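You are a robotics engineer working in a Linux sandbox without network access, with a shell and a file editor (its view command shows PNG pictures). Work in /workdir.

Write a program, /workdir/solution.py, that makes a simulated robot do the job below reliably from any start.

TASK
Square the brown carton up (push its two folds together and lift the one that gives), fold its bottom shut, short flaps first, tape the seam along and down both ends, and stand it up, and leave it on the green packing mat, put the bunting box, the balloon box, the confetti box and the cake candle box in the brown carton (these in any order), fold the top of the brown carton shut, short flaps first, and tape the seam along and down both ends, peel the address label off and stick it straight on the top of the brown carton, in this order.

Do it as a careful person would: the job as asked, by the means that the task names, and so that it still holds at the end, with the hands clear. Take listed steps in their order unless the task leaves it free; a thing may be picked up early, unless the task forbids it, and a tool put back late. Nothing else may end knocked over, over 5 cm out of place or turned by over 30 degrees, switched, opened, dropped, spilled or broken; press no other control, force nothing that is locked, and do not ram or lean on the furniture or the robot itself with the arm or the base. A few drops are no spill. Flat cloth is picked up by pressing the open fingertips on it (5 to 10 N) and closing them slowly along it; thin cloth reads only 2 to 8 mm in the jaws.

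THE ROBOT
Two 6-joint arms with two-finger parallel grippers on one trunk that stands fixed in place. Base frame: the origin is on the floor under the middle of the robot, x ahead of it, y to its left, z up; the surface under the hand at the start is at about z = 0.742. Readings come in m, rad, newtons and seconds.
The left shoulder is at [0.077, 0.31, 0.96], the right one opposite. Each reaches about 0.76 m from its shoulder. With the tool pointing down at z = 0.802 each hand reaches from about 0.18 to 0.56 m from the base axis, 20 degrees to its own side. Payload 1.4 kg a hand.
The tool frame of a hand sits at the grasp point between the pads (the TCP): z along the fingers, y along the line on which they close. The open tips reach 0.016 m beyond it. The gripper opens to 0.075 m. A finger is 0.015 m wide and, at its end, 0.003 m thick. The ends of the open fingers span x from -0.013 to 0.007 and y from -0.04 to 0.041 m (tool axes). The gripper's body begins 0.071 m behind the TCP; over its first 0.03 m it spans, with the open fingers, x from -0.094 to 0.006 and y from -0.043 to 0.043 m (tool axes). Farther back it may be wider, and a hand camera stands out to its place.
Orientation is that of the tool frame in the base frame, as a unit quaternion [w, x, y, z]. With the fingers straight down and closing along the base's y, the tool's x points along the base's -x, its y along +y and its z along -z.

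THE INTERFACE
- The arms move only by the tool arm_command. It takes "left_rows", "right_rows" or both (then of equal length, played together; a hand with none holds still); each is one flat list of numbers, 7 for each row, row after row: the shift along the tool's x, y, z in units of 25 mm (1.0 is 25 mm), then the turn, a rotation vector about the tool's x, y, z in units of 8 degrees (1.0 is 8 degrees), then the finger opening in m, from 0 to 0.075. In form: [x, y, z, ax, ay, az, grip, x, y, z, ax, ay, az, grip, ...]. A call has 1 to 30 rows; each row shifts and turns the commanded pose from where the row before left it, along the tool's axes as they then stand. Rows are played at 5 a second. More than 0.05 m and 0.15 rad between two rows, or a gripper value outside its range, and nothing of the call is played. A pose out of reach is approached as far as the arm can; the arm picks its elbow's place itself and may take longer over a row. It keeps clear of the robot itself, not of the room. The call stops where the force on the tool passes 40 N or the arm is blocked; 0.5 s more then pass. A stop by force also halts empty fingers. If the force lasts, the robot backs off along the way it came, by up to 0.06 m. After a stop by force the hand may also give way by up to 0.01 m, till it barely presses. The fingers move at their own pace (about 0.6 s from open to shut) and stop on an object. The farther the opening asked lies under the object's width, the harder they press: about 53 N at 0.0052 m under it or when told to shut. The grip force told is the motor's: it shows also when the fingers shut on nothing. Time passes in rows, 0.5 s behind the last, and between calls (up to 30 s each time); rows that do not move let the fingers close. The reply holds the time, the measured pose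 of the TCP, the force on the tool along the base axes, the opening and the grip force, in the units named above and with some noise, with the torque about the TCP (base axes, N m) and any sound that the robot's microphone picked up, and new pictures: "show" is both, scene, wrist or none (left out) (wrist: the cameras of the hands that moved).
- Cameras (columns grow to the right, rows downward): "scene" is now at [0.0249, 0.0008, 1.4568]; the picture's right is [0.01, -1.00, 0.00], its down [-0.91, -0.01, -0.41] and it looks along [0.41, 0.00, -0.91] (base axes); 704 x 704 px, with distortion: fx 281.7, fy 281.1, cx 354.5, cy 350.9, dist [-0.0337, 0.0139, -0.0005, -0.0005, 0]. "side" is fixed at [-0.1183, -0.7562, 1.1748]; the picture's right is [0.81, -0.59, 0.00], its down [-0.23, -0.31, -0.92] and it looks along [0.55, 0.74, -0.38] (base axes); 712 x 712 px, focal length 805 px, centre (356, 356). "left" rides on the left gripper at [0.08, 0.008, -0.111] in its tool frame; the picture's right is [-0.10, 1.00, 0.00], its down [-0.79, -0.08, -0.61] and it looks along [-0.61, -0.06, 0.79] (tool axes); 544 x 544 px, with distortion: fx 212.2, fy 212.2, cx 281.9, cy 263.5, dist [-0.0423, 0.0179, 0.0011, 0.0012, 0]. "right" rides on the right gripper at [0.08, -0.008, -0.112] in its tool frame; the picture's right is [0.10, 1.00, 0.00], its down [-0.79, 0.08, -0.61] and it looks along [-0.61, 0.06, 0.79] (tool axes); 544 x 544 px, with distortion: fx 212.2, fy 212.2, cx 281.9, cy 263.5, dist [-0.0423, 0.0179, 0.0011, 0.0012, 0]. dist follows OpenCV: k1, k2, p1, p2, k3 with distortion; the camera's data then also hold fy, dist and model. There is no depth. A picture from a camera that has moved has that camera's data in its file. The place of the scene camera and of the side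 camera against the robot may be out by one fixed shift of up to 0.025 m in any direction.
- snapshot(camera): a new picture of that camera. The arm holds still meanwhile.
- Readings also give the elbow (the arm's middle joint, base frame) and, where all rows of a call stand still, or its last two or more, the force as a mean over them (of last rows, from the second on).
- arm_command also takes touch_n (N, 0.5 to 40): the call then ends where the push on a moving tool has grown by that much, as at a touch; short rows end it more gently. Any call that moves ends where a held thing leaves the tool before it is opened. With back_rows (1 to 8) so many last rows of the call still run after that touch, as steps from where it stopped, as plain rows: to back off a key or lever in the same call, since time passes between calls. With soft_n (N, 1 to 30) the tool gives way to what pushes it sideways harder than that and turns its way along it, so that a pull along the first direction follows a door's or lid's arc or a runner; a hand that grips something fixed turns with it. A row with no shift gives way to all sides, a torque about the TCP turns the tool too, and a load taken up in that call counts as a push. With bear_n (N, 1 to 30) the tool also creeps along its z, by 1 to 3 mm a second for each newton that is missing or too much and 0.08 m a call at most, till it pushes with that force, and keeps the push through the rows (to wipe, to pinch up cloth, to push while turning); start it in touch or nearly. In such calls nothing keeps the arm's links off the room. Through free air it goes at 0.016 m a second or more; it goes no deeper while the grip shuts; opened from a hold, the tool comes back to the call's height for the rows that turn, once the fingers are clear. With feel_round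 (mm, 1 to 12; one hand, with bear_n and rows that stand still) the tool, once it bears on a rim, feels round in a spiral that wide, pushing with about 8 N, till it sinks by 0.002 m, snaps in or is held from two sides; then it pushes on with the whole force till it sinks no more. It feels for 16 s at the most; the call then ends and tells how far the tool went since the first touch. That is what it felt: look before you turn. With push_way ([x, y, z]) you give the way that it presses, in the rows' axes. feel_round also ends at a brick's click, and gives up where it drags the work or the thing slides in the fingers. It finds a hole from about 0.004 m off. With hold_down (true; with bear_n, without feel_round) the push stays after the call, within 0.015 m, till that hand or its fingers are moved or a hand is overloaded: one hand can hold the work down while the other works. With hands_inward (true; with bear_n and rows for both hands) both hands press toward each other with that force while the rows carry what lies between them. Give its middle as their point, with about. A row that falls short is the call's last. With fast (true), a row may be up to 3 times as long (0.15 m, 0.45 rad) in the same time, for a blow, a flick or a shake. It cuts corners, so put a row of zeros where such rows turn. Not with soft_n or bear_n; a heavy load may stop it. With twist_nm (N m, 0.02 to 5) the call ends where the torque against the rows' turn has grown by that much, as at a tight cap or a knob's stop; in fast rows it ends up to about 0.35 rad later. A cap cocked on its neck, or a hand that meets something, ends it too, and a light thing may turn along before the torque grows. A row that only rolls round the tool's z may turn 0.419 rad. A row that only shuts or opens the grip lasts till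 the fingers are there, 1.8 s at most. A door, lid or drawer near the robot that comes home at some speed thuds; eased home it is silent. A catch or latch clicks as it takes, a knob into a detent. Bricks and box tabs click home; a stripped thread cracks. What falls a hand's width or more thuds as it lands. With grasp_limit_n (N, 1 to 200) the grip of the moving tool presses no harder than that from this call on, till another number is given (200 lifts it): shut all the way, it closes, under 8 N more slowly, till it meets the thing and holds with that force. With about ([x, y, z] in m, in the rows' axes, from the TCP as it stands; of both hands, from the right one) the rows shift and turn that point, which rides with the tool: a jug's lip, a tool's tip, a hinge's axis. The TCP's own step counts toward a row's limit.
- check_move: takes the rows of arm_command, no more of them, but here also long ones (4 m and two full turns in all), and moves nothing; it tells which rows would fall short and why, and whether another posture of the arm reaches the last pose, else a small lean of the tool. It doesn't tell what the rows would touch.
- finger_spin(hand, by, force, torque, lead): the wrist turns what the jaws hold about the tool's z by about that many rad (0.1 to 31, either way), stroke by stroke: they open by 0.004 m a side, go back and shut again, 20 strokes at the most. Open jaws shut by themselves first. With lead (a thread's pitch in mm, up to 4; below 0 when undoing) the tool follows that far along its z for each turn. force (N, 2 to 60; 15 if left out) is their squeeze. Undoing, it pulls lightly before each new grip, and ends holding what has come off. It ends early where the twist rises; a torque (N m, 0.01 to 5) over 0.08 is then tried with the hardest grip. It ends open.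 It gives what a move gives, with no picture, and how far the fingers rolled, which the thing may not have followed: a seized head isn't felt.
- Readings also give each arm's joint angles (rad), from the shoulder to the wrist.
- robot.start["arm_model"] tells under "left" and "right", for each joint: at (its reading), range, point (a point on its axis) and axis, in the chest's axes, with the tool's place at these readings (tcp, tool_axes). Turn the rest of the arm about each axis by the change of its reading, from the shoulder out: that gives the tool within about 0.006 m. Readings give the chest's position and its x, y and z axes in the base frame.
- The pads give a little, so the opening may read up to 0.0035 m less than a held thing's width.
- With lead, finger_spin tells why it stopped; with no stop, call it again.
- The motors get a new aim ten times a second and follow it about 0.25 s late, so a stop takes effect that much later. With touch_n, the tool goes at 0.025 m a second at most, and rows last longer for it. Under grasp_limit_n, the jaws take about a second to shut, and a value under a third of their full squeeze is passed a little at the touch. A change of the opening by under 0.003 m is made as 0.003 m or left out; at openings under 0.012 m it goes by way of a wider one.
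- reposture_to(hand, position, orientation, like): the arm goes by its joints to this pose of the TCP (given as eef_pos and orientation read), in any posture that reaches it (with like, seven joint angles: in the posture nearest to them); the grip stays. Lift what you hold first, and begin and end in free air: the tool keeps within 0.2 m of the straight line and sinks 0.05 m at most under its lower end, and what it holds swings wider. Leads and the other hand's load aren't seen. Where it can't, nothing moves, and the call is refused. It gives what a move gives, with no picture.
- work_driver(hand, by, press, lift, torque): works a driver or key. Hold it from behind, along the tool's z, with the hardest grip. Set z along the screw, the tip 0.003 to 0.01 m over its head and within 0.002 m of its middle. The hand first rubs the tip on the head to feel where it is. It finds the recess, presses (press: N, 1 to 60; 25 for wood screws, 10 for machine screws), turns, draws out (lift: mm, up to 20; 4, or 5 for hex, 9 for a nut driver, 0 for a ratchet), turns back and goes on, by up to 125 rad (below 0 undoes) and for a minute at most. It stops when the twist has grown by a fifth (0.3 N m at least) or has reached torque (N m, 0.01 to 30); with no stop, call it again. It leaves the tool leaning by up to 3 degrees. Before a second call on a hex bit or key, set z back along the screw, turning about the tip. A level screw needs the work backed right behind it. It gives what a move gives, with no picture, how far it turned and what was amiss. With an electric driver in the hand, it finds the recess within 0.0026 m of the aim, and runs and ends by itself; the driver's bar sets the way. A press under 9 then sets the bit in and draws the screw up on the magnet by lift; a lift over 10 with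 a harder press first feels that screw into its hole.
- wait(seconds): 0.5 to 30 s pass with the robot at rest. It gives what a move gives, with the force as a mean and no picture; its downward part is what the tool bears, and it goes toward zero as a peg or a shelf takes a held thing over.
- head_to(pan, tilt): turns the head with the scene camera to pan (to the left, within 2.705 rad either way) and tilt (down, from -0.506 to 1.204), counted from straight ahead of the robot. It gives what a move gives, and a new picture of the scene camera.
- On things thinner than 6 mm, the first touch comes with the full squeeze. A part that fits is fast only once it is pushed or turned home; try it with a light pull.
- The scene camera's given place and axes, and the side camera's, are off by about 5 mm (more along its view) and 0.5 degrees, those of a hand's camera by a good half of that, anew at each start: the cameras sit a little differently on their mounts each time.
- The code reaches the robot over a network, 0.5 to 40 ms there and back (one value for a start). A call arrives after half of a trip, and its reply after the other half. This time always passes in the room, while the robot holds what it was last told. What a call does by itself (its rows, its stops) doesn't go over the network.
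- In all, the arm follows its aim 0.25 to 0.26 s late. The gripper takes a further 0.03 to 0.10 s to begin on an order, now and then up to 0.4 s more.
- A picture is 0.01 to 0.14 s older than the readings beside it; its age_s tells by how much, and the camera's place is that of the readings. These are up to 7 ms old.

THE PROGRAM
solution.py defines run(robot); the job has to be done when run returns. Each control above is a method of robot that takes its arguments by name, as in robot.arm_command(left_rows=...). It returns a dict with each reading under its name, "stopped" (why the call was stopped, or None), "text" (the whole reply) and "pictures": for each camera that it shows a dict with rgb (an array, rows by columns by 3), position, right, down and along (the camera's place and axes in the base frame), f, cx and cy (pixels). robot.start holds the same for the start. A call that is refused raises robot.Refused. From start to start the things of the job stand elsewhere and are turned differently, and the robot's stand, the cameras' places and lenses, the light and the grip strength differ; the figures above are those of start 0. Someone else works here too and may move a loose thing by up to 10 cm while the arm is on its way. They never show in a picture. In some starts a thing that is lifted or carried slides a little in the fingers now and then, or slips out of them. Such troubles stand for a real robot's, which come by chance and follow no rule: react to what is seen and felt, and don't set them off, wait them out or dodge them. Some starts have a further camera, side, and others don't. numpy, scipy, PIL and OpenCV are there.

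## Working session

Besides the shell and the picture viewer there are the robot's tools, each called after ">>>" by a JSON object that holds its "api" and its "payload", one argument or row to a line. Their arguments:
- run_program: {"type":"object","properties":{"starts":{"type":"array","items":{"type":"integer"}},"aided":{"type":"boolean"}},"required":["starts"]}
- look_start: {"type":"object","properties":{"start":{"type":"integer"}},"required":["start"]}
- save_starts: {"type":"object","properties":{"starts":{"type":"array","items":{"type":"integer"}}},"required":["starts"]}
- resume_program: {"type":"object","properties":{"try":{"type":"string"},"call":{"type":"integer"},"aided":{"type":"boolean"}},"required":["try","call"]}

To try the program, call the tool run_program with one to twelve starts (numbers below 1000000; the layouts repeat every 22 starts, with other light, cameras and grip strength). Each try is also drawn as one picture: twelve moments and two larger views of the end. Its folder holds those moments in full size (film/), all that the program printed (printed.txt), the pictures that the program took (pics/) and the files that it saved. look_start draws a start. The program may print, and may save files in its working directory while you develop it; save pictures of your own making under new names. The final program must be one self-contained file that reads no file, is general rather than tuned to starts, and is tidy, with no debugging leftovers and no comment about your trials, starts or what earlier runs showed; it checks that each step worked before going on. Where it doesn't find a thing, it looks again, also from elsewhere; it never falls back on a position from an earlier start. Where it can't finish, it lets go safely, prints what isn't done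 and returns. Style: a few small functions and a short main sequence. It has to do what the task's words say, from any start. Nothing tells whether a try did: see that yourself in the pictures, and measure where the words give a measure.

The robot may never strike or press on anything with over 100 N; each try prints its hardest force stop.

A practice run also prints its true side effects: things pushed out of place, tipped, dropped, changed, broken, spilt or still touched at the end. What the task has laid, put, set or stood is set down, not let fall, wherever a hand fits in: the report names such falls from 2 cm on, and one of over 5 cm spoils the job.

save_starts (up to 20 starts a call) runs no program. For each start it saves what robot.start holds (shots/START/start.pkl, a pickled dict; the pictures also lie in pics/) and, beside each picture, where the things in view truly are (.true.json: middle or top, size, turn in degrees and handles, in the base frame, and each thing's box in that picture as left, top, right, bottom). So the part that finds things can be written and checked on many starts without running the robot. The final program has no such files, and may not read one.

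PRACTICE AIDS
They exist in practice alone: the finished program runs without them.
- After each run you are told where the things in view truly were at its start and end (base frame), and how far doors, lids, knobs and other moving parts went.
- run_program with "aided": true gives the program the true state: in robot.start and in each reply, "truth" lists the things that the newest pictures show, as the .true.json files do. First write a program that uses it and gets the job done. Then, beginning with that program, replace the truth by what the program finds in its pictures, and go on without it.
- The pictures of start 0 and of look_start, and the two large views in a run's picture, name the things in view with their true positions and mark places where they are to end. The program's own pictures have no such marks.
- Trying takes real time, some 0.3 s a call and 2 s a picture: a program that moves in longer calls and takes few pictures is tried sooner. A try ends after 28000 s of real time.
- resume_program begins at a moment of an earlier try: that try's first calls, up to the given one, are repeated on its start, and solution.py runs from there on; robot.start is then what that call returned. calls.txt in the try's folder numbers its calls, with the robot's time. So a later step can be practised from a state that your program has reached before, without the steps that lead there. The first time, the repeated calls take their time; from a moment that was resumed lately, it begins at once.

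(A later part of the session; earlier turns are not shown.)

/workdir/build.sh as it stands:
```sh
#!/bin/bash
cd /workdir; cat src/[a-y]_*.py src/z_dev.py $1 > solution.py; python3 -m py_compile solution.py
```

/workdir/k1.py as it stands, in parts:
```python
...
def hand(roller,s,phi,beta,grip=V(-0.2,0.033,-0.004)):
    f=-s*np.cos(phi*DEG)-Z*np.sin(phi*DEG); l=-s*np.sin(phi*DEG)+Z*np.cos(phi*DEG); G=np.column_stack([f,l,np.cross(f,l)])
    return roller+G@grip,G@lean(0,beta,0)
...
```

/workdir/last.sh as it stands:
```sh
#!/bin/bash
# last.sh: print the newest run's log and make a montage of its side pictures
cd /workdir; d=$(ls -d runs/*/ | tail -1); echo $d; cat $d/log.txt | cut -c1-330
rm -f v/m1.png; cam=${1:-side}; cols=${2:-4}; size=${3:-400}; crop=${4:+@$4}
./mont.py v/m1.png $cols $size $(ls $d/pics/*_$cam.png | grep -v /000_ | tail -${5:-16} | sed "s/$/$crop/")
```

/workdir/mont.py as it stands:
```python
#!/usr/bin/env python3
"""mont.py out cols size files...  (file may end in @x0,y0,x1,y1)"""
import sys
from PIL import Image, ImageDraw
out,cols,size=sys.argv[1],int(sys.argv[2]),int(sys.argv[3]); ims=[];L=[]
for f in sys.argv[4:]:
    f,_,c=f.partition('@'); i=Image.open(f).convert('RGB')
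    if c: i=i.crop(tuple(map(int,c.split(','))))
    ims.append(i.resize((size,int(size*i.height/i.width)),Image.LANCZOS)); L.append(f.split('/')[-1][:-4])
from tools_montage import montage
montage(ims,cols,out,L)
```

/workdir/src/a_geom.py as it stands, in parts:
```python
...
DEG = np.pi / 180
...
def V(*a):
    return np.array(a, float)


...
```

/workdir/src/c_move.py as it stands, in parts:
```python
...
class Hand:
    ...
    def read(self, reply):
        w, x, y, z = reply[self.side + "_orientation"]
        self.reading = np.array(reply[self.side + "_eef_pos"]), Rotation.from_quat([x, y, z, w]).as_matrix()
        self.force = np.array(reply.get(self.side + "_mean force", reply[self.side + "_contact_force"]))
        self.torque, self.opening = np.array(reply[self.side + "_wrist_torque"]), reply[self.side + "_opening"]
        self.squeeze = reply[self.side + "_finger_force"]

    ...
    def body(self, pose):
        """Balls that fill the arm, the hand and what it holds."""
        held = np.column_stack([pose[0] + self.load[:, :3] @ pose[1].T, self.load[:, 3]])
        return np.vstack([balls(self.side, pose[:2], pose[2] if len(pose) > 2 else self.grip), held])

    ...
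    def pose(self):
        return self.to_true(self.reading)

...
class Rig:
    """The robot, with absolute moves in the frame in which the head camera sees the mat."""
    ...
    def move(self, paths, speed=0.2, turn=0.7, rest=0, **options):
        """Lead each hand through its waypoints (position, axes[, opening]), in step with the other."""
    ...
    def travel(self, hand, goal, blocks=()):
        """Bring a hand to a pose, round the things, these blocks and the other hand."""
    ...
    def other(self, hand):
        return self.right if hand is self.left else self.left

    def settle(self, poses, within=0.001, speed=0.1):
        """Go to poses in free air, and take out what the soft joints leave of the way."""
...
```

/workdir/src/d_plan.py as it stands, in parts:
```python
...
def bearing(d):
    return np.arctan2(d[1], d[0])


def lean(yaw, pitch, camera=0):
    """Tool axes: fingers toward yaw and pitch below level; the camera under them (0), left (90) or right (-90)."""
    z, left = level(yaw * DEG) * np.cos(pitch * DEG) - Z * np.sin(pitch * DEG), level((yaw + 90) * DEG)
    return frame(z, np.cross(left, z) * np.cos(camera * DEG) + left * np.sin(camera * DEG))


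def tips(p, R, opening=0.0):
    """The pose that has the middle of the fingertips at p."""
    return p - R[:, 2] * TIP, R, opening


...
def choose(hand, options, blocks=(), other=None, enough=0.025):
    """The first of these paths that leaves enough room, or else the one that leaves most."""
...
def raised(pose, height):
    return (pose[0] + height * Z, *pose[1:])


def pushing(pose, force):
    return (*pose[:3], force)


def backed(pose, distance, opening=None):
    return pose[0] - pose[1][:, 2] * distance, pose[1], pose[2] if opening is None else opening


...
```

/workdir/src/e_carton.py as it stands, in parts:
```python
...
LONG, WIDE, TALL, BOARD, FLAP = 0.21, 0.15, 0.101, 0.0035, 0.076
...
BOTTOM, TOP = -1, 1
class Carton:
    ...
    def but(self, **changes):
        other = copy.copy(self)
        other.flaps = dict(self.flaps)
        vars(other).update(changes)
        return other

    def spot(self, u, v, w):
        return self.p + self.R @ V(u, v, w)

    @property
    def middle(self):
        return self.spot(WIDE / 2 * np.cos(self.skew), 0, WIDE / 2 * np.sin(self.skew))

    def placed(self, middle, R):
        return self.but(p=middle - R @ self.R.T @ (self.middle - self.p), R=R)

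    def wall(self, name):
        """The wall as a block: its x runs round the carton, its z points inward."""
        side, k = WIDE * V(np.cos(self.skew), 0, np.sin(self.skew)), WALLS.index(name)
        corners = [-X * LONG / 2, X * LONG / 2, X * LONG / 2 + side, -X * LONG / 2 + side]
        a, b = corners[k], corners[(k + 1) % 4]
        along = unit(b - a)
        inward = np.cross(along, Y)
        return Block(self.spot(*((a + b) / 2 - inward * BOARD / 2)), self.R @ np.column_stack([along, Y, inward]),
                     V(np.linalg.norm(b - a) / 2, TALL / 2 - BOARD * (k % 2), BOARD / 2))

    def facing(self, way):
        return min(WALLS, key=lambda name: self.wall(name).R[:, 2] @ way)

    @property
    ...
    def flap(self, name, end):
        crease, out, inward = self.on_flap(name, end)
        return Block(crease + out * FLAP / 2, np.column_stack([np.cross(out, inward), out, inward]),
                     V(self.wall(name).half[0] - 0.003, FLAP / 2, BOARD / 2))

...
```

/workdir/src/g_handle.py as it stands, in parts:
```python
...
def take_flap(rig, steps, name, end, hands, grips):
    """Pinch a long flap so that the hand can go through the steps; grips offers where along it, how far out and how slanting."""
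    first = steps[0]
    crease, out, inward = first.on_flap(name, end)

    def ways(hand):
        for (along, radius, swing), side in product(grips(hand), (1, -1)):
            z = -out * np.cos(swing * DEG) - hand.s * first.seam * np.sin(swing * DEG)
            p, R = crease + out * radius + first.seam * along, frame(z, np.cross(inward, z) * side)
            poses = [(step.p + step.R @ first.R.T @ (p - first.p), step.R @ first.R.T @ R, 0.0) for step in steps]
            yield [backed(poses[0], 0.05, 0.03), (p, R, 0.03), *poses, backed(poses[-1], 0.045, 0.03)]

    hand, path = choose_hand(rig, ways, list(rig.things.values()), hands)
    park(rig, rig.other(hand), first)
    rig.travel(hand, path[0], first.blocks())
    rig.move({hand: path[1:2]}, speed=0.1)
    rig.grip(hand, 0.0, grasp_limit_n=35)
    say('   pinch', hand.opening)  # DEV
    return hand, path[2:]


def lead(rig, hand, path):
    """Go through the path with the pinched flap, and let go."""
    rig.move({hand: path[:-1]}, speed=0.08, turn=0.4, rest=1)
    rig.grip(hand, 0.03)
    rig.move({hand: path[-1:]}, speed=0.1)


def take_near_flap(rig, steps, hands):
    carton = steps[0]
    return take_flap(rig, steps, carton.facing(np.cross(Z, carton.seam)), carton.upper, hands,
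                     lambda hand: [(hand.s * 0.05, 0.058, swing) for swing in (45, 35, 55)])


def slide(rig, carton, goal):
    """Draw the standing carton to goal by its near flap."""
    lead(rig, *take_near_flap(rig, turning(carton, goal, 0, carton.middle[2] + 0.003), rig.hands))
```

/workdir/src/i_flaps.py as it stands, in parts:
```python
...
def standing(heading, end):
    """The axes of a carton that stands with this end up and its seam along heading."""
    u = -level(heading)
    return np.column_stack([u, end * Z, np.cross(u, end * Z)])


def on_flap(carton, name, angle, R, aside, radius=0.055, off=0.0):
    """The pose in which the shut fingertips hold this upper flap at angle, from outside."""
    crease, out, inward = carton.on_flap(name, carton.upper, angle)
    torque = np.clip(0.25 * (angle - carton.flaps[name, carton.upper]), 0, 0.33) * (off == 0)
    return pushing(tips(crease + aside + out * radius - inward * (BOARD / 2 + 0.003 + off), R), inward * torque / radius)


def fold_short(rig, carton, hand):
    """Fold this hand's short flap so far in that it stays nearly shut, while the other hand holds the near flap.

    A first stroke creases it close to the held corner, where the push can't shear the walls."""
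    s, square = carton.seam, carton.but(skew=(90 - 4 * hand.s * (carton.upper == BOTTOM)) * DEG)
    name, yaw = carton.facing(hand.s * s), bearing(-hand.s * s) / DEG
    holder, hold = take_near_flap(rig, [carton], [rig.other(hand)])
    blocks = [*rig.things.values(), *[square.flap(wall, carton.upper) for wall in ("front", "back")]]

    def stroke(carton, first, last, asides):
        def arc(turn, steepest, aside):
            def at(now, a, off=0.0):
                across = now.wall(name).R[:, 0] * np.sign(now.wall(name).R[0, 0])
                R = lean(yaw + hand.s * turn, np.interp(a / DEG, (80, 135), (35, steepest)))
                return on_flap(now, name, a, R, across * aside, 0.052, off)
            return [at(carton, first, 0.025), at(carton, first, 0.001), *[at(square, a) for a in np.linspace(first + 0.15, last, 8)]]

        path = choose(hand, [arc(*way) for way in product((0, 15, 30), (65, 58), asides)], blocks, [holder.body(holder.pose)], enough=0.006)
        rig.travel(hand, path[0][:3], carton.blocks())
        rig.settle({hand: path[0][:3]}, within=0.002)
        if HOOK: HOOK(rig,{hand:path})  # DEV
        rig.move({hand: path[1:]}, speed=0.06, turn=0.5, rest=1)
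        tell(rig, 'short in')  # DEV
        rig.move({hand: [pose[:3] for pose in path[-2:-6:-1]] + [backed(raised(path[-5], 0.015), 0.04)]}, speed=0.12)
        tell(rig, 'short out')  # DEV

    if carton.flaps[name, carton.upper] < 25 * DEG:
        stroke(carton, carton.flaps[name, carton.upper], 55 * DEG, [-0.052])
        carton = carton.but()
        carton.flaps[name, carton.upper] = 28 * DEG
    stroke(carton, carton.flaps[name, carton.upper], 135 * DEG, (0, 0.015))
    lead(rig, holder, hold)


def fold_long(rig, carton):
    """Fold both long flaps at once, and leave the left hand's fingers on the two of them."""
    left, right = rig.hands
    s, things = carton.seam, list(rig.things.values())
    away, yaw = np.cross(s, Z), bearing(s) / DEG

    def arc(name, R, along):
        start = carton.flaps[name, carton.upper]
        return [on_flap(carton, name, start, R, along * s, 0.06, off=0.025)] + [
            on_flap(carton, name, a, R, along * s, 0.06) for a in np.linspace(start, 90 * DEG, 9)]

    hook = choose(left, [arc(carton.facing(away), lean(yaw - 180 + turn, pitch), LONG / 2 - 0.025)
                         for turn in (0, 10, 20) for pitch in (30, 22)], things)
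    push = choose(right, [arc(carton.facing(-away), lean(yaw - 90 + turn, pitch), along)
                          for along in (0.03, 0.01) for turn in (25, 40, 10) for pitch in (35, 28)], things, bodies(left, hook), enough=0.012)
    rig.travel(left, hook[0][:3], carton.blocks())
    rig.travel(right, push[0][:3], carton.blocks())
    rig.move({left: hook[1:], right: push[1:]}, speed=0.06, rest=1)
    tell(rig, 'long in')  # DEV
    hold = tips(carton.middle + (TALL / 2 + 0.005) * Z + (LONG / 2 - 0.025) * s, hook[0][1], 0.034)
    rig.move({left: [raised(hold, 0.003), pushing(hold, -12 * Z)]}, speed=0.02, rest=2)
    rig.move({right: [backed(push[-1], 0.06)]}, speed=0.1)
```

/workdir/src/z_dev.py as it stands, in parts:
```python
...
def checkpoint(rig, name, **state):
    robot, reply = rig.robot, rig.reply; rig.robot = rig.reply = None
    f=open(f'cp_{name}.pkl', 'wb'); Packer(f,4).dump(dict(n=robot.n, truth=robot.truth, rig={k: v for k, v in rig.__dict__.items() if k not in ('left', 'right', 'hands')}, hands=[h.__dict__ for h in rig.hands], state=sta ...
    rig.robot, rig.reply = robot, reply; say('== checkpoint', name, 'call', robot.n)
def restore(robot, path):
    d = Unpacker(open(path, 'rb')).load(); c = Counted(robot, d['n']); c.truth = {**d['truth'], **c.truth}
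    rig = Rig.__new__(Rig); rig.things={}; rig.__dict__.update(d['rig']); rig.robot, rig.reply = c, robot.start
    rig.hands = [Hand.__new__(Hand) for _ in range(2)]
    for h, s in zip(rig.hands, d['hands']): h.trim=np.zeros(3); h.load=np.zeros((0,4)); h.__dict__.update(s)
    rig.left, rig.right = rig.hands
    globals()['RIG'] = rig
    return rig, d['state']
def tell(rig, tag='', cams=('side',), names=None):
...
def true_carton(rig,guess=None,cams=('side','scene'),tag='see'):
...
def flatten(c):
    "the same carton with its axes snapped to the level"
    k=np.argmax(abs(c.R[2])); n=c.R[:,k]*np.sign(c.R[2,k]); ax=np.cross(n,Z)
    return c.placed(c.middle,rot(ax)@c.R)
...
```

```bash
cd /workdir && ./last.sh side 4 400 100,110,540,550 16; cat dry.py | head -60
```

```text
runs/044_start7/
   choose left 0.071 [ 0.032 -0.706 -0.707] [-0.022  0.707 -0.707] 
   pinch 0.0028
   choose right 0.006 [-0.031  0.819 -0.574] [ 0.022 -0.573 -0.819] blk7/ball8@9 0.006
[107] step L [0.391 0.085 0.977] [1. 1. 2.] R [ 0.419 -0.081  0.977] [-3. -2.  0.] C [0.394, 0.035, 0.868] y-88.0 t90 bB=-30 fB=-1 fT=1 lwall=75 rB=11 rwall=75
[109] step L [0.392 0.085 0.978] [2. 1. 2.] R [ 0.416 -0.07   0.973] [ 1. -5.  3.] C [0.395, 0.036, 0.868] y-87.0 t90 bB=-30 fB=-1 fT=1 lwall=74 rB=21 rwall=74
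[111] short in L [0.392 0.085 0.978] [0. 2. 2.] R [ 0.416 -0.046  0.957] [ 1. -5.  4.] C [0.395, 0.036, 0.868] y-87.0 t90 bB=-30 fB=-1 fT=1 lwall=79 rB=54 rwall=79
[113] short out L [0.392 0.085 0.978] [0. 1. 3.] R [ 0.421 -0.094  1.01 ] [-1.  1. -1.] C [0.395, 0.036, 0.868] y-87.0 t90 bB=-30 fB=-1 fT=1 lwall=79 rB=25 rwall=79
   choose right 0.028 [-0.031  0.819 -0.574] [ 0.022 -0.573 -0.819] 
[117] step L [0.392 0.085 0.978] [1. 2. 2.] R [ 0.47  -0.05   0.969] [ 0. -2.  0.] C [0.395, 0.036, 0.868] y-87.0 t90 bB=-30 fB=-1 fT=1 lwall=91 rB=35 rwall=91
[119] step L [0.392 0.085 0.978] [0. 2. 3.] R [ 0.468 -0.034  0.95 ] [ 1. -2.  5.] C [0.395, 0.036, 0.868] y-87.0 t90 bB=-30 fB=-1 fT=1 lwall=91 rB=65 rwall=91
[121] short in L [0.392 0.084 0.977] [-0. -2. -0.] R [ 0.469 -0.039  0.894] [-1.  3.  4.] C [0.392, 0.032, 0.868] y-88.0 t90 bB=-30 fB=-1 lwall=86 rB=135 rwall=86
[123] short out L [0.392 0.084 0.977] [-0.  1.  2.] R [ 0.471 -0.061  0.974] [ 1.  0. -1.] C [0.392, 0.032, 0.868] y-88.0 t90 bB=-30 fB=-1 fT=1 lwall=87 rB=72 rwall=87
[128] see L [0.389 0.116 1.007] [-0. -0. -1.] R [ 0.471 -0.061  0.975] [ 1. -0. -1.] C [0.393, 0.032, 0.868] y-88.0 t90 bB=-30 fB=-1 lwall=87 rB=72 rwall=87
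== checkpoint one call 128
   choose right 0.081 [-0.013  0.707 -0.707] [ 0.028 -0.707 -0.707] 
   pinch 0.0028
   choose left 0.006 [ 0.024 -0.819 -0.574] [-0.017  0.573 -0.819] blk7/ball9@9 0.006
[137] step L [0.415 0.148 0.975] [ 1.  2. -0.] R [ 0.393 -0.019  0.978] [-1. -3.  0.] C [0.392, 0.033, 0.869] y-89.0 t90 bB=-30 fT=1 lB=7 lwall=86 rB=72 rwall=86
[139] step L [0.416 0.138 0.972] [2. 4. 2.] R [ 0.393 -0.019  0.978] [-1. -2.  2.] C [0.393, 0.032, 0.868] y-89.0 t90 bB=-30 fT=1 lB=12 lwall=78 rB=70 rwall=78
[141] short in L [0.428 0.132 0.946] [ 3. 14.  3.] R [ 0.392 -0.022  0.977] [-2. -7.  4.] C [0.393, 0.028, 0.868] y-88.0 t90 bB=-30 fB=-1 lB=13 lwall=74 rB=64 rwall=74
[143] short out L [0.413 0.165 1.009] [-2. -1. -1.] R [ 0.392 -0.02   0.978] [-1. -0. -1.] C [0.392, 0.03, 0.869] y-89.0 t90 bB=-30 fT=1 lB=1 lwall=74 rB=64 rwall=74
   choose left 0.028 [ 0.024 -0.819 -0.574] [-0.017  0.573 -0.819] 
[148] step L [0.466 0.12  0.967] [4. 2. 1.] R [ 0.392 -0.02   0.977] [-1. -2.  1.] C [0.392, 0.03, 0.868] y-89.0 t90 bB=-31 fT=1 lB=7 lwall=69 rB=59 rwall=69
[150] step L [0.472 0.113 0.941] [2. 6. 2.] R [ 0.392 -0.02   0.978] [-2. -3.  2.] C [0.392, 0.03, 0.868] y-89.0 t90 bB=-32 fB=-1 fT=1 lB=7 lwall=65 rB=55 rwall=65
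[152] short in L [0.475 0.114 0.913] [ 3. 15. 31.] R [ 0.398 -0.024  0.976] [-3. -7.  2.] C [0.405, 0.025, 0.868] y-89.0 t90 bB=-32 fB=-7 fT=-7 lB=18 lwall=59 rB=49 rwall=59
[154] short out L [0.463 0.13  0.975] [ 1. -0. -1.] R [ 0.393 -0.022  0.977] [ 0. -2.  1.] C [0.394, 0.028, 0.868] y-89.0 t90 bB=-32 lB=5 lwall=67 rB=56 rwall=67
[159] see L [0.463 0.13  0.975] [ 1. -0.  0.] R [ 0.394 -0.05   1.007] [ 0.  0. -1.] C [0.394, 0.028, 0.868] y-89.0 t90 bB=-32 lB=5 lwall=67 rB=56 rwall=67
#!/usr/bin/env python3
"""Runs solution.py against a kinematic stand-in, to catch reach errors and typos."""
import os,sys,pickle,numpy as np
from scipy.spatial.transform import Rotation
sys.path.insert(0,"/workdir"); os.makedirs('/tmp/dry',exist_ok=True); os.chdir('/tmp/dry')
G={}; exec(compile(open('/workdir/solution.py').read(),'solution.py','exec'),G)
class Mock:
    Refused=RuntimeError
    def __init__(s):
        s.start=pickle.load(open('/workdir/shots/%s/start.pkl'%(sys.argv[1] if len(sys.argv)>1 else 7),'rb')); s.P={}; s.g={}
    def reply(s,pics=()):
        r=dict(s.start); r['stopped']=None; r['text']=''; r['truth']=[]
        for h in G['RIG'].hands:
            p,R=s.P.get(h.side,h.aim); x,y,z,w=Rotation.from_matrix(R).as_quat()
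            r[h.side+'_eef_pos']=list(p); r[h.side+'_orientation']=[w,x,y,z]; r[h.side+'_opening']=s.g.get(h.side,h.grip)
        return r
    def arm_command(s,**k):
        for h in G['RIG'].hands:
            rows=np.reshape(k.get(h.side+'_rows',[]),(-1,7)); p,R=h.aim
            for r in rows:
                assert np.linalg.norm(r[:3])*0.025<0.0501*(3 if k.get('fast') else 1) and (np.linalg.norm(r[3:6])*8*np.pi/180<0.1501*(3 if k.get('fast') else 1) or np.linalg.norm(r[3:5])<1e-6) and 0<=r[6]<=0.075,r
                p=p+R@r[:3]*0.025; R=R@G['rot'](r[3:6]*8*np.pi/180); s.g[h.side]=r[6]
            s.P[h.side]=(p,R)
        return s.reply()
    def __getattr__(s,n): return lambda **k: s.reply()
G['DRY']=True
G['run'](Mock())
t=open('log.txt').read().split('\n'); print('\n'.join(l[:220] for l in t if not l.startswith(('[','      ')) or l.startswith('[np') or '-v' in sys.argv)[-2500:])
```

View /workdir/v/m1.png

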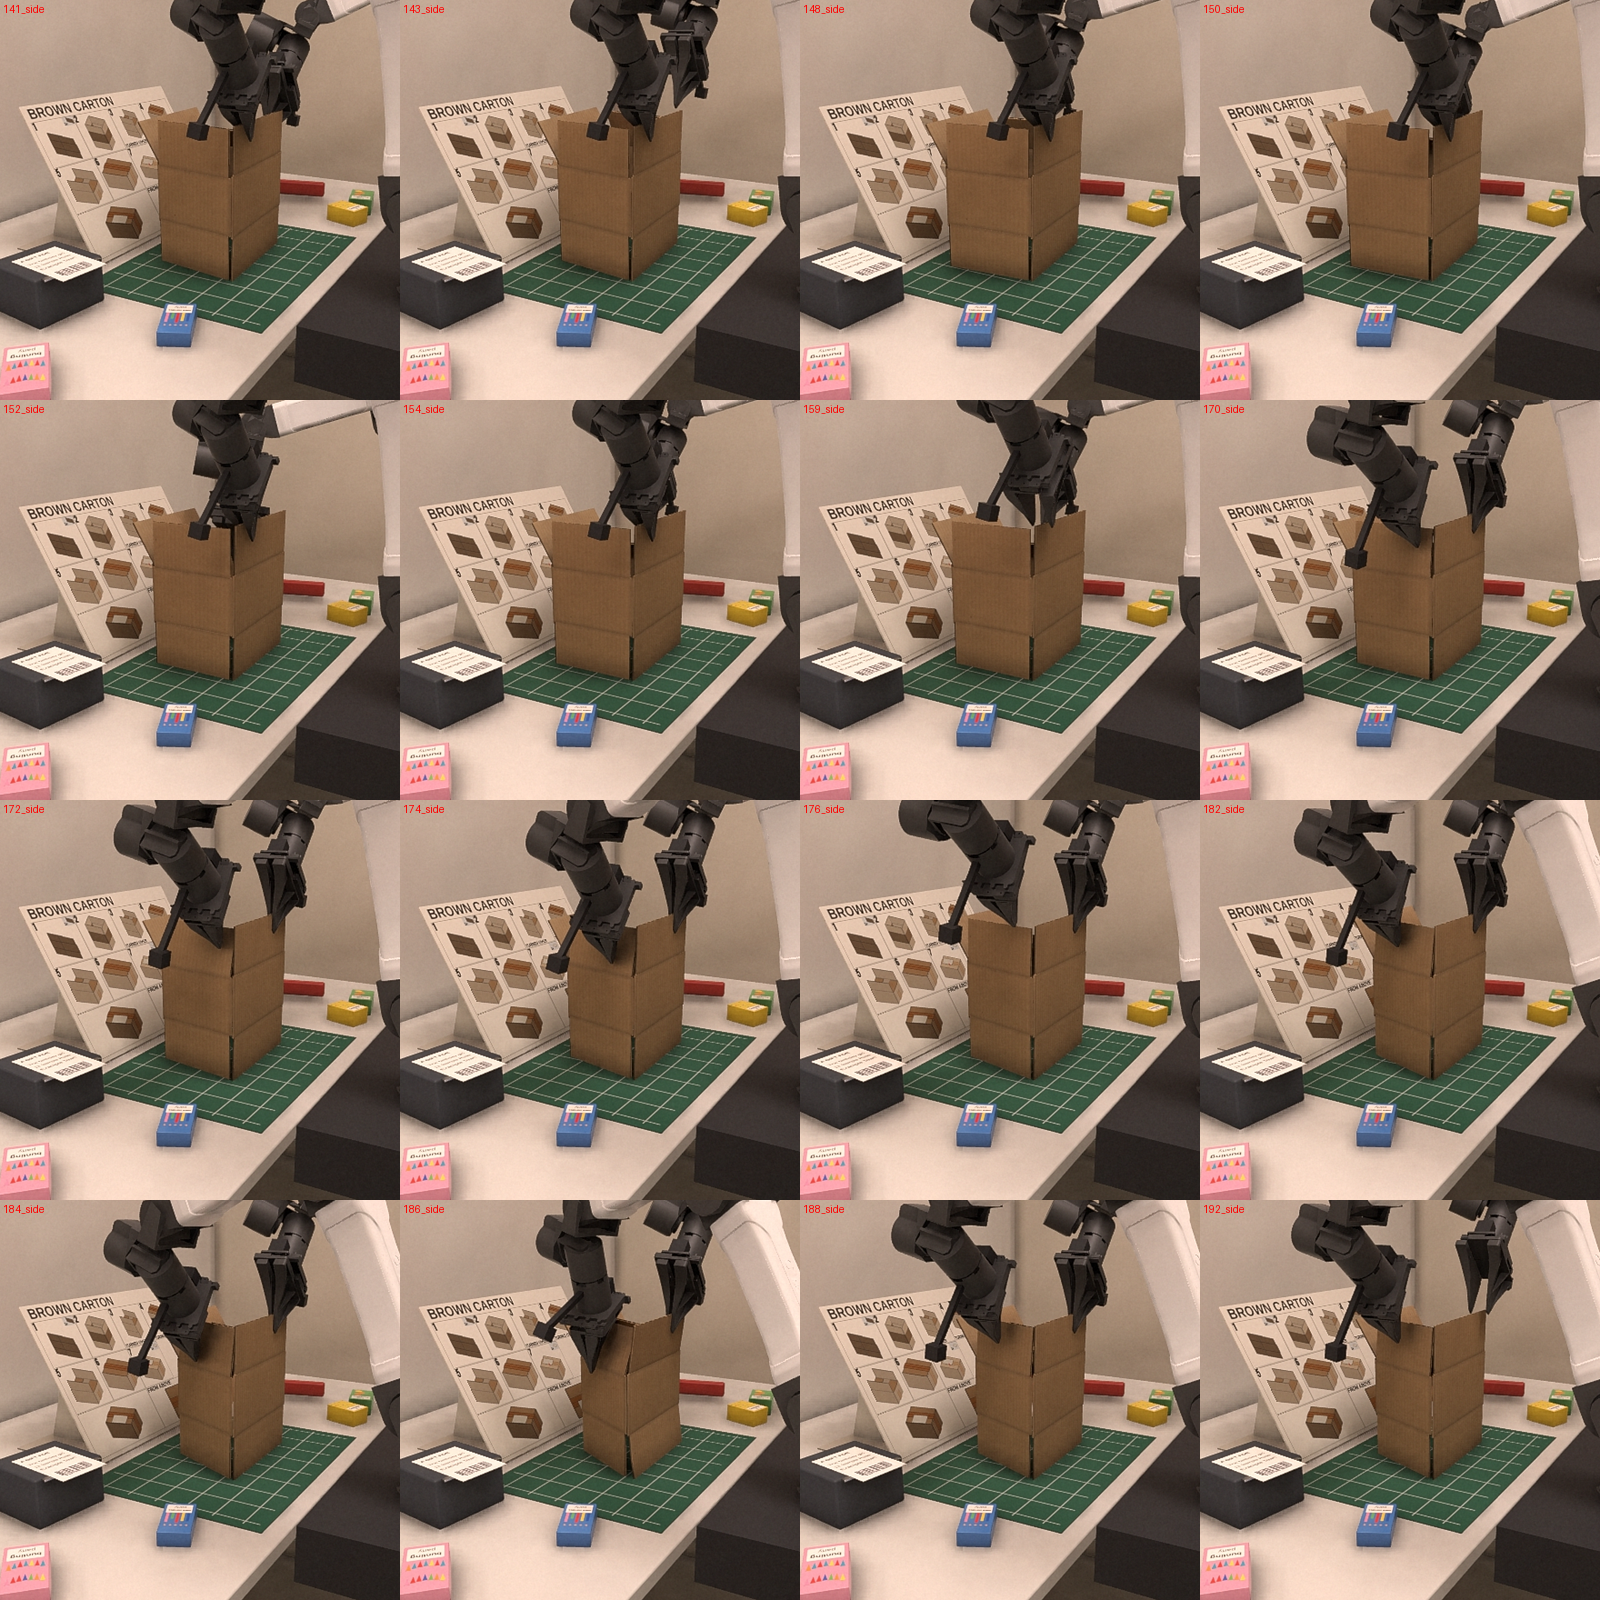

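```bash
cd /workdir && python3 - <<'E'
import re
s=open('src/g_handle.py').read()
s=s.replace('''def slide(rig''','''def take_far_flap(rig, steps, hands):
    carton = steps[0]
    return take_flap(rig, steps, carton.facing(np.cross(carton.seam, Z)), carton.upper, hands,
                     lambda hand: [(hand.s * (LONG / 2 - 0.025), 0.05, swing) for swing in (65, 80, 50, 95)])


def slide(rig''')
open('src/g_handle.py','w').write(s)
s=open('src/i_flaps.py').read()
s=s.replace("holder, hold = take_near_flap(rig, [carton], [rig.other(hand)])","holder, hold = (take_near_flap if hand is rig.right else take_far_flap)(rig, [carton], [rig.other(hand)])")
s=s.replace("square = carton.seam, carton.but(skew=(90 - 4 * hand.s * (carton.upper == BOTTOM)) * DEG)","square = carton.seam, carton.but(skew=90 * DEG)")
s=s.replace('''    name, yaw = carton.facing(hand.s * s)''','''    if hand is rig.left:
        square.p = square.p + carton.wall("back").p - square.wall("back").p
    name, yaw = carton.facing(hand.s * s)''')
s=s.replace("55 * DEG, [-0.052])","55 * DEG, [0.048 * hand.s])").replace("135 * DEG, (0, 0.015))","110 * DEG, (0, 0.015))")
open('src/i_flaps.py','w').write(s)
E
cat > e22.py <<'E'
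def experiment(robot):
    global HOOK
    rig,st=restore(robot,'/workdir/runs/044_start7/cp_one.pkl'); L,R=rig.hands; c=st['c']; m=rig.mat
    def HOOK(rig,paths):
        for h,p in paths.items():
            for n in (1,3): rig.move({h:p[n:n+2]},speed=0.06,turn=0.5); tell(rig,'step')
            p[1:5]=[p[4]]
    fold_short(rig,c,L); g=c.but(skew=90*DEG); g.flaps['left',-1]=72*DEG; c=flatten(true_carton(rig,g))
    if c.flaps['left',-1]<1: return
    checkpoint(rig,'two',c=c)
    g=c.placed(V(0.47,-0.05,c.middle[2]),standing(105*DEG,BOTTOM)); slide(rig,c,g); c=flatten(true_carton(rig,g))
    checkpoint(rig,'short',c=c)
E
./build.sh e22.py && ./dry.py
```

```text
EXC
   choose right -1.029 [0.015 0.997 0.075] [-0.503  0.073 -0.861] J4@0 -1.029, J5@2 0.022
Traceback (most recent call last):
  File "solution.py", line 979, in run
    try: experiment(robot)
  File "solution.py", line 1069, in experiment
    fold_short(rig,c,L); g=c.but(skew=90*DEG); g.flaps['left',-1]=72*DEG; c=flatten(true_carton(rig,g))
    ~~~~~~~~~~^^^^^^^^^
  File "solution.py", line 877, in fold_short
    holder, hold = (take_near_flap if hand is rig.right else take_far_flap)(rig, [carton], [rig.other(hand)])
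  File "solution.py", line 736, in take_far_flap
    return take_flap(rig, steps, carton.facing(np.cross(carton.seam, Z)), carton.upper, hands,
  File "solution.py", line 712, in take_flap
    hand, path = choose_hand(rig, ways, list(rig.things.values()), hands)
  File "solution.py", line 613, in choose_hand
    raise Failed("neither hand has room")
Failed: neither hand has room
```

```bash
cd /workdir && python3 - <<'E'
s=open('src/g_handle.py').read()
a=s.index('def take_far_flap'); b=s.index('def slide(')
s=s[:a]+s[b:]
s=s.replace('''            poses = [(step.p + step.R @ first.R.T @ (p - first.p), step.R @ first.R.T @ R, 0.0) for step in steps]
''','''            poses = [(flap.p + flap.R @ flaps[0].R.T @ (p - flaps[0].p), flap.R @ flaps[0].R.T @ R, 0.0) for flap in flaps]
''').replace('''    first = steps[0]
''','''    first, flaps = steps[0], [step.flap(name, end) for step in steps]
''')
s=s.replace("carton.facing(np.cross(Z, carton.seam))","carton.near")
open('src/g_handle.py','w').write(s)
s=open('src/e_carton.py').read()
s=s.replace('''    @property
    def upper''','''    @property
    def near(self):
        return self.facing(np.cross(Z, self.seam))

    @property
    def far(self):
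        return self.facing(np.cross(self.seam, Z))

    def folded(self, name, angle):
        return self.but(flaps={**self.flaps, (name, self.upper): angle})

    @property
    def upper''')
open('src/e_carton.py','w').write(s)
s=open('src/i_flaps.py').read()
a=s.index('def fold_short'); b=s.index('def fold_long')
s=s[:a]+'''def fold_short(rig, carton, hand):
    """Fold this hand's short flap so far in that it stays nearly shut.

    The other hand holds the near flap and leans it out of the way. The push is close to that corner, so as not to shear the walls."""
    s, aside = carton.seam, carton.folded(carton.near, -25 * DEG)
    name, yaw = carton.facing(hand.s * s), bearing(-hand.s * s) / DEG
    holder, hold = take_near_flap(rig, [carton, aside, carton], [rig.other(hand)])
    rig.move({holder: hold[:2]}, speed=0.08)
    blocks = [*rig.things.values(), *[aside.flap(wall, carton.upper) for wall in (carton.near, carton.far)]]
    first = carton.flaps[name, carton.upper]

    def arc(turn, steepest, inset):
        def at(a, off=0.0):
            now = carton.but(skew=np.interp(a / DEG, (30, 80), (carton.skew, 90 * DEG)))
            across = now.wall(name).R[:, 0] * np.sign(now.wall(name).R[0, 0])
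            R = lean(yaw + hand.s * turn, np.interp(a / DEG, (70, 115), (35, steepest)))
            return on_flap(now, name, a, R, across * (np.interp(a / DEG, (60, 100), (inset, 0.045)) - WIDE / 2), 0.052, off)
        return [at(first, 0.025), at(first, 0.001), *[at(a) for a in np.linspace(first + 0.15, 115 * DEG, 10)]]

    path = choose(hand, [arc(*way, 0.02 if hand is rig.left else 0.05) for way in product((0, -15, 15, 30), (55, 48))],
                  blocks, [holder.body(holder.pose)], enough=0.006)
    rig.travel(hand, path[0][:3], aside.blocks())
    rig.settle({hand: path[0][:3]}, within=0.002)
    if HOOK: HOOK(rig,{hand:path})  # DEV
    rig.move({hand: path[1:]}, speed=0.06, turn=0.5, rest=1)
    tell(rig, 'short in')  # DEV
    rig.move({hand: [pose[:3] for pose in path[-2:-7:-1]] + [backed(raised(path[-6], 0.015), 0.04)]}, speed=0.12)
    lead(rig, holder, hold[1:])


'''+s[b:]
open('src/i_flaps.py','w').write(s)
s=open('e22.py').read()
s=s.replace("for n in (1,3):","for n in (1,3,5,7):").replace("p[1:5]=[p[4]]","p[1:9]=[p[8]]")
open('e22.py','w').write(s)
E
./build.sh e22.py && ./dry.py
```

```text
EXC
   choose right 0.081 [-0.013  0.707 -0.707] [ 0.028 -0.707 -0.707] 
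   pinch 0.0
   choose left 0.023 [ 0.024 -0.819 -0.574] [-0.017  0.573 -0.819] 
Traceback (most recent call last):
  File "solution.py", line 978, in run
    try: experiment(robot)
  File "solution.py", line 1068, in experiment
    fold_short(rig,c,L); g=c.but(skew=90*DEG); g.flaps['left',-1]=72*DEG; c=flatten(true_carton(rig,g))
    ~~~~~~~~~~^^^^^^^^^
  File "solution.py", line 900, in fold_short
    rig.move({hand: [pose[:3] for pose in path[-2:-7:-1]] + [backed(raised(path[-6], 0.015), 0.04)]}, speed=0.12)
IndexError: list index out of range
```

```bash
cd /workdir && python3 - <<'E'
s=open('src/i_flaps.py').read()
s=s.replace("if HOOK: HOOK(rig,{hand:path})  # DEV\n    rig.move({hand: path[1:]}, speed=0.06, turn=0.5, rest=1)","rig.move({hand: path[1:]}, speed=0.06, turn=0.5, rest=1)")
open('src/i_flaps.py','w').write(s)
s=open('src/z_dev.py').read()
s+='''
_move=Rig.move; STEP=0
def move(rig,paths,**o):
    n=max(len(p) for p in paths.values())
    if not STEP or n<8 or DRY: return _move(rig,paths,**o)
    for k in range(0,n,STEP):
        r=_move(rig,{h:p[k:k+STEP] for h,p in paths.items() if p[k:k+STEP]},**o); tell(rig,'step%d'%k)
        if r: return r
Rig.move=move
'''
open('src/z_dev.py','w').write(s)
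s=open('e22.py').read()
a=s.index('    def HOOK'); b=s.index('    fold_short')
s=s[:a].replace('global HOOK','global STEP')+'    STEP=2\n'+s[b:]
open('e22.py','w').write(s)
E
cat > last.sh <<'E'
#!/bin/bash
# last.sh: print the newest run's log and make a montage of its side pictures
cd /workdir; d=$(ls -d runs/*/ | tail -1); echo $d; cat $d/log.txt | cut -c1-330
rm -f v/m1.png; cam=${1:-side}; cols=${2:-4}; size=${3:-400}; crop=${4:+@$4}
./mont.py v/m1.png $cols $size $(ls $d/pics/*_$cam.png | grep -v /000_ | tail -${5:-16} | sed "s/$/$crop/")
E
./build.sh e22.py && ./dry.py
```

```text
   choose right 0.081 [-0.013  0.707 -0.707] [ 0.028 -0.707 -0.707] 
   pinch 0.0
   choose left 0.023 [ 0.024 -0.819 -0.574] [-0.017  0.573 -0.819] 
== checkpoint two call 141
   choose left 0.071 [ 0.028 -0.707 -0.707] [-0.013  0.707 -0.707] 
   choose right -0.979 [-0.008  0.574 -0.819] [-0.03   0.819  0.574] J6@1 -0.979, J4@8 0.010
   pinch 0.0
== checkpoint short call 148
```

>>> {"api": "resume_program", "payload": {
  "try": "044_start7",
  "call": 128,
  "aided": true
}}

```text
start 7: the program ran to its end; ended at 232 s after 27 calls; force stops 0; side effects: none; picture: runs/045_start7/film.png
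truly, at the start (base frame, m): brown carton middle [0.454, 0.11, 0.744], turned -88.0 degrees; green packing mat top [0.435, 0.05, 0.742], turned -90.0 degrees; bunting box middle [0.458, 0.515, 0.755], turned 44.0 degrees; brown carton inside top [0.41, 0.109, 0.82], turned -88.0 degrees; balloon box middle [0.323, -0.36, 0.758], turned -169.0 degrees; confetti box middle [0.325, -0.263, 0.757], turned -109.0 degrees; cake candle box middle [0.379, 0.318, 0.751], turned 25.0 degrees; address label middle [0.562, 0.345, 0.816], turned -98.0 degrees; brown carton back bottom flap middle [0.37, -0.042, 0.753], turned to 0.0 degrees (shut 90.0, open 0.0); brown carton left bottom flap middle [0.369, 0.138, 0.75], turned to 0.0 degrees (shut 90.0, open 0.0); brown carton right bottom flap middle [0.374, -0.072, 0.746], turned to -0.0 degrees (shut 90.0, open 0.0); brown carton front bottom flap middle [0.366, 0.107, 0.744], turned to 0.0 degrees (shut 90.0, open 0.0); brown carton left wall middle [0.454, 0.14, 0.75], turned to 2.0 degrees (shut 90.0, open 0.0); brown carton back wall middle [0.459, -0.04, 0.753], turned to 178.0 degrees (shut 90.0, open 0.0); brown carton left top flap middle [0.539, 0.142, 0.75], turned to 0.0 degrees (shut 90.0, open 0.0); label feeder middle [0.588, 0.341, 0.777], turned -98.0 degrees
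truly, at the end (base frame, m): brown carton middle [0.397, 0.033, 0.868], turned -89.0 degrees; bunting box middle [0.458, 0.515, 0.755], turned 44.0 degrees; brown carton inside top [0.473, 0.034, 0.913], turned -89.0 degrees; balloon box middle [0.323, -0.36, 0.758], turned -169.0 degrees; confetti box middle [0.325, -0.263, 0.757], turned -109.0 degrees; cake candle box middle [0.379, 0.318, 0.751], turned 25.0 degrees; address label middle [0.562, 0.345, 0.816], turned -98.0 degrees; brown carton left bottom flap middle [0.466, 0.107, 0.953], turned to 5.2 degrees (shut 90.0, open 0.0); brown carton front bottom flap middle [0.393, 0.033, 0.957], turned to -4.8 degrees (shut 90.0, open 0.0); brown carton right bottom flap middle [0.481, -0.074, 0.937], turned to 55.9 degrees (shut 90.0, open 0.0); brown carton left wall middle [0.467, 0.11, 0.868], turned to 66.2 degrees (shut 90.0, open 0.0); brown carton right wall middle [0.468, -0.103, 0.868], turned to 66.2 degrees (shut 90.0, open 0.0); brown carton back bottom flap middle [0.558, -0.025, 0.952], turned to -31.5 degrees (shut 90.0, open 0.0); brown carton back wall middle [0.538, -0.026, 0.868], turned to 113.8 degrees (shut 90.0, open 0.0); brown carton left top flap middle [0.467, 0.11, 0.784], turned to -0.0 degrees (shut 90.0, open 0.0); brown carton front top flap middle [0.397, 0.033, 0.78], turned to 1.1 degrees (shut 90.0, open 0.0)
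truly, parts that move: brown carton back bottom flap turns from 90 (shut) to 0 (open) degrees: 0 at the start, -31.5 to 0 on the way, -31.5 at the end; brown carton left bottom flap turns from 90 (shut) to 0 (open) degrees: 0 at the start, 0 to 18 on the way, 5.2 at the end; brown carton right bottom flap turns from 90 (shut) to 0 (open) degrees: -0 at the start, -0 to 135.2 on the way, 55.9 at the end; brown carton front bottom flap turns from 90 (shut) to 0 (open) degrees: 0 at the start, -18.1 to 0 on the way, -4.8 at the end; brown carton left wall turns from 90 (shut) to 0 (open) degrees: 2 at the start, 2 to 91 on the way, 66.2 at the end; brown carton back wall turns from 90 (shut) to 0 (open) degrees: 178 at the start, 89 to 178 on the way, 113.8 at the end; brown carton left top flap turns from 90 (shut) to 0 (open) degrees: 0 at the start, 0 to 0 on the way, -0 at the end; brown carton front top flap turns from 90 (shut) to 0 (open) degrees: 1.4 at the start, -5.4 to 1.4 on the way, 1.1 at the end
```

```bash
cd /workdir && ./last.sh side 4 300 100,110,540,550 8; ls runs/045_start7/pics | head -30
```

```text
runs/045_start7/
   choose right 0.081 [-0.013  0.707 -0.707] [ 0.028 -0.707 -0.707] 
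   pinch 0.0028
   choose left 0.023 [ 0.024 -0.819 -0.574] [-0.017  0.573 -0.819] 
[138] step0 L [0.412 0.148 0.977] [1. 2. 0.] R [ 0.365 -0.019  0.973] [-1. -4.  5.] C [0.391, 0.033, 0.868] y-89.0 t85 bB=-30 fB=-18 fT=-5 lB=3 lwall=78 rB=71 rwall=78
[140] step2 L [0.417 0.129 0.971] [2. 4. 2.] R [ 0.365 -0.019  0.973] [-3. -5.  6.] C [0.391, 0.033, 0.868] y-89.0 t85 bB=-31 fB=-18 fT=-5 lB=13 lwall=67 rB=58 rwall=67
[142] step4 L [0.421 0.116 0.955] [0. 3. 2.] R [ 0.365 -0.019  0.973] [-2. -4.  7.] C [0.391, 0.033, 0.868] y-89.0 t85 bB=-32 fB=-18 fT=-5 lB=13 lwall=50 rB=42 rwall=50
[144] step6 L [0.431 0.111 0.932] [0. 2. 0.] R [ 0.364 -0.019  0.973] [-2. -4.  7.] C [0.39, 0.033, 0.868] y-89.0 t85 bB=-32 fB=-18 fT=-4 lB=5 lwall=45 rB=38 rwall=45
[146] step8 L [0.437 0.109 0.914] [-1.  2.  2.] R [ 0.364 -0.019  0.973] [-1. -4.  5.] C [0.39, 0.033, 0.868] y-89.0 t85 bB=-32 fB=-18 fT=-4 lB=12 lwall=44 rB=37 rwall=44
[148] step10 L [0.437 0.111 0.907] [-1.  3.  3.] R [ 0.364 -0.019  0.973] [-2. -3.  5.] C [0.39, 0.033, 0.868] y-89.0 t85 bB=-32 fB=-18 fT=-4 lB=18 lwall=44 rB=37 rwall=44
[149] short in L [0.437 0.111 0.907] [-1.  3.  3.] R [ 0.364 -0.019  0.973] [-2. -3.  5.] C [0.39, 0.033, 0.868] y-89.0 t85 bB=-32 fB=-18 fT=-4 lB=18 lwall=44 rB=37 rwall=44
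[155] see L [0.413 0.145 0.996] [-1. -0. -0.] R [ 0.394 -0.049  1.007] [ 0. -0. -1.] C [0.397, 0.033, 0.868] y-89.0 t90 bB=-32 fB=-5 fT=1 lB=5 lwall=66 rB=56 rwall=66
162_scene.json
162_scene.png
173_side.json
173_side.png
175_side.json
175_side.png
177_side.json
177_side.png
180_side.json
180_side.png
182_side.json
182_side.png
184_side.json
184_side.png
185_side.json
185_side.png
190_side.json
190_side.png
191_scene.json
191_scene.png
```

```bash
cd /workdir && python3 - <<'E'
s=open('src/i_flaps.py').read()
a=s.index('def fold_short'); b=s.index('def fold_long')
s=s[:a]+'''def stroke(rig, carton, hand, last, insets):
    """Push this hand's short flap in up to the angle last, at one of these distances from the near wall."""
    s, square, holder = carton.seam, carton.but(skew=90 * DEG), rig.other(hand)
    name, yaw = carton.facing(hand.s * s), bearing(-hand.s * s) / DEG
    blocks = [*rig.things.values(), *[square.flap(wall, carton.upper) for wall in ("front", "back")]]
    first = carton.flaps[name, carton.upper]

    def arc(turn, steepest, inset):
        def at(now, a, off=0.0):
            across = now.wall(name).R[:, 0] * np.sign(now.wall(name).R[0, 0])
            R = lean(yaw + hand.s * turn, np.interp(a / DEG, (70, 120), (35, steepest)))
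            return on_flap(now, name, a, R, across * (inset - WIDE / 2), 0.052, off)
        return [at(carton, first, 0.025), at(carton, first, 0.001), *[at(square, a) for a in np.linspace(first + 0.15, last, 8)]]

    path = choose(hand, [arc(*way) for way in product((0, 15, 30), (58, 50), insets)], blocks, [holder.body(holder.pose)], enough=0.006)
    rig.travel(hand, path[0][:3], carton.blocks())
    rig.settle({hand: path[0][:3]}, within=0.002)
    rig.move({hand: path[1:]}, speed=0.06, turn=0.5, rest=1)
    rig.move({hand: [pose[:3] for pose in path[-2:-6:-1]] + [backed(raised(path[-5], 0.015), 0.04)]}, speed=0.12)
    return carton.folded(name, min(last - 29 * DEG, 72 * DEG))


def fold_right(rig, carton):
    """Fold the right short flap while the left hand holds the near flap.

    A first stroke creases it close to the held corner, where the push can't shear the walls."""
    left, hold = take_near_flap(rig, [carton], [rig.left])
    carton = stroke(rig, carton, rig.right, 55 * DEG, [0.023])
    stroke(rig, carton, rig.right, 120 * DEG, (0.075, 0.09))
    lead(rig, left, hold)


def fold_left(rig, carton):
    """Fold the left short flap, while the right hand straddles its wall and holds its flap down in the carton, which locks it square."""
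    s, right = carton.seam, rig.right
    crease = carton.on_flap(carton.facing(-s), carton.upper)[0] + 0.03 * np.cross(Z, s)

    def straddle(R):
        return [tips(crease + 0.016 * s + 0.045 * Z, R, 0.05), tips(crease + 0.016 * s - 0.008 * Z, R, 0.05),
                pushing(tips(crease + 0.023 * s - 0.026 * Z, R, 0.05), -4 * Z)]

    path = choose(right, [straddle(lean(bearing(s) / DEG - 90, pitch)) for pitch in (85, 75, 95)],
                  [carton.flap(wall, carton.upper) for wall in ("front", "back")], enough=0.006)
    rig.travel(right, path[0], carton.blocks())
    rig.settle({right: path[0]}, within=0.002)
    rig.move({right: path[1:]}, speed=0.06)
    tell(rig, 'braced')  # DEV
    stroke(rig, carton, rig.left, 120 * DEG, (0.06, 0.075))
    rig.move({right: path[1::-1]}, speed=0.1)


'''+s[b:]
open('src/i_flaps.py','w').write(s)
s=open('e22.py').read()
s=s.replace("fold_short(rig,c,L)","fold_left(rig,c)").replace("    g=c.placed","    STEP=0; g=c.placed")
open('e22.py','w').write(s)
E
./build.sh e22.py && ./dry.py
```

```text
   choose right 0.014 [ 0.259  0.008 -0.966] [-0.966 -0.028 -0.259] blk0/ball19@2 0.014
   choose left 0.017 [ 0.024 -0.819 -0.574] [-0.017  0.573 -0.819] 
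== checkpoint two call 137
   choose left 0.071 [ 0.028 -0.707 -0.707] [-0.013  0.707 -0.707] 
   choose right -0.979 [-0.008  0.574 -0.819] [-0.03   0.819  0.574] J6@1 -0.979, J4@8 0.010
   pinch 0.0
== checkpoint short call 144
```

>>> {"api": "resume_program", "payload": {
  "try": "044_start7",
  "call": 128,
  "aided": true
}}

```text
start 7: the program ran to its end; ended at 224 s after 22 calls; force stops 0; side effects: none; picture: runs/046_start7/film.png
truly, at the start (base frame, m): brown carton middle [0.454, 0.11, 0.744], turned -88.0 degrees; green packing mat top [0.435, 0.05, 0.742], turned -90.0 degrees; bunting box middle [0.458, 0.515, 0.755], turned 44.0 degrees; brown carton inside top [0.41, 0.109, 0.82], turned -88.0 degrees; balloon box middle [0.323, -0.36, 0.758], turned -169.0 degrees; confetti box middle [0.325, -0.263, 0.757], turned -109.0 degrees; cake candle box middle [0.379, 0.318, 0.751], turned 25.0 degrees; address label middle [0.562, 0.345, 0.816], turned -98.0 degrees; brown carton back bottom flap middle [0.37, -0.042, 0.753], turned to 0.0 degrees (shut 90.0, open 0.0); brown carton left bottom flap middle [0.369, 0.138, 0.75], turned to 0.0 degrees (shut 90.0, open 0.0); brown carton right bottom flap middle [0.374, -0.072, 0.746], turned to -0.0 degrees (shut 90.0, open 0.0); brown carton front bottom flap middle [0.366, 0.107, 0.744], turned to 0.0 degrees (shut 90.0, open 0.0); brown carton left wall middle [0.454, 0.14, 0.75], turned to 2.0 degrees (shut 90.0, open 0.0); brown carton back wall middle [0.459, -0.04, 0.753], turned to 178.0 degrees (shut 90.0, open 0.0); brown carton left top flap middle [0.539, 0.142, 0.75], turned to 0.0 degrees (shut 90.0, open 0.0); label feeder middle [0.588, 0.341, 0.777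], turned -98.0 degrees
truly, at the end (base frame, m): brown carton middle [0.386, 0.016, 0.868], turned -85.0 degrees; bunting box middle [0.458, 0.515, 0.755], turned 44.0 degrees; brown carton inside top [0.462, 0.022, 0.913], turned -85.0 degrees; balloon box middle [0.323, -0.36, 0.758], turned -169.0 degrees; confetti box middle [0.325, -0.263, 0.757], turned -109.0 degrees; cake candle box middle [0.379, 0.318, 0.751], turned 25.0 degrees; address label middle [0.562, 0.345, 0.816], turned -98.0 degrees; brown carton left bottom flap middle [0.454, 0.123, 0.953], turned to 3.7 degrees (shut 90.0, open 0.0); brown carton right bottom flap middle [0.469, -0.051, 0.925], turned to 74.7 degrees (shut 90.0, open 0.0); brown carton front bottom flap middle [0.385, 0.016, 0.957], turned to -0.6 degrees (shut 90.0, open 0.0); brown carton right wall middle [0.471, -0.088, 0.868], turned to 87.4 degrees (shut 90.0, open 0.0); brown carton left wall middle [0.454, 0.125, 0.868], turned to 87.4 degrees (shut 90.0, open 0.0); brown carton back bottom flap middle [0.558, 0.023, 0.952], turned to -30.2 degrees (shut 90.0, open 0.0); brown carton back wall middle [0.539, 0.022, 0.868], turned to 92.6 degrees (shut 90.0, open 0.0); brown carton right top flap middle [0.471, -0.088, 0.784], turned to 0.3 degrees (shut 90.0, open 0.0); brown carton left top flap middle [0.454, 0.125, 0.784], turned to -0.0 degrees (shut 90.0, open 0.0)
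truly, parts that move: brown carton back bottom flap turns from 90 (shut) to 0 (open) degrees: 0 at the start, -30.2 to 0 on the way, -30.2 at the end; brown carton left bottom flap turns from 90 (shut) to 0 (open) degrees: 0 at the start, 0 to 16.7 on the way, 3.7 at the end; brown carton right bottom flap turns from 90 (shut) to 0 (open) degrees: -0 at the start, -0 to 129.8 on the way, 74.7 at the end; brown carton front bottom flap turns from 90 (shut) to 0 (open) degrees: 0 at the start, -0.6 to 0 on the way, -0.6 at the end; brown carton left wall turns from 90 (shut) to 0 (open) degrees: 2 at the start, 2 to 87.5 on the way, 87.4 at the end; brown carton back wall turns from 90 (shut) to 0 (open) degrees: 178 at the start, 92.5 to 178 on the way, 92.6 at the end; brown carton left top flap turns from 90 (shut) to 0 (open) degrees: 0 at the start, 0 to 0 on the way, -0 at the end; brown carton right wall turns from 90 (shut) to 0 (open) degrees: 87.4 at the start, 86.7 to 87.5 on the way, 87.4 at the end
```

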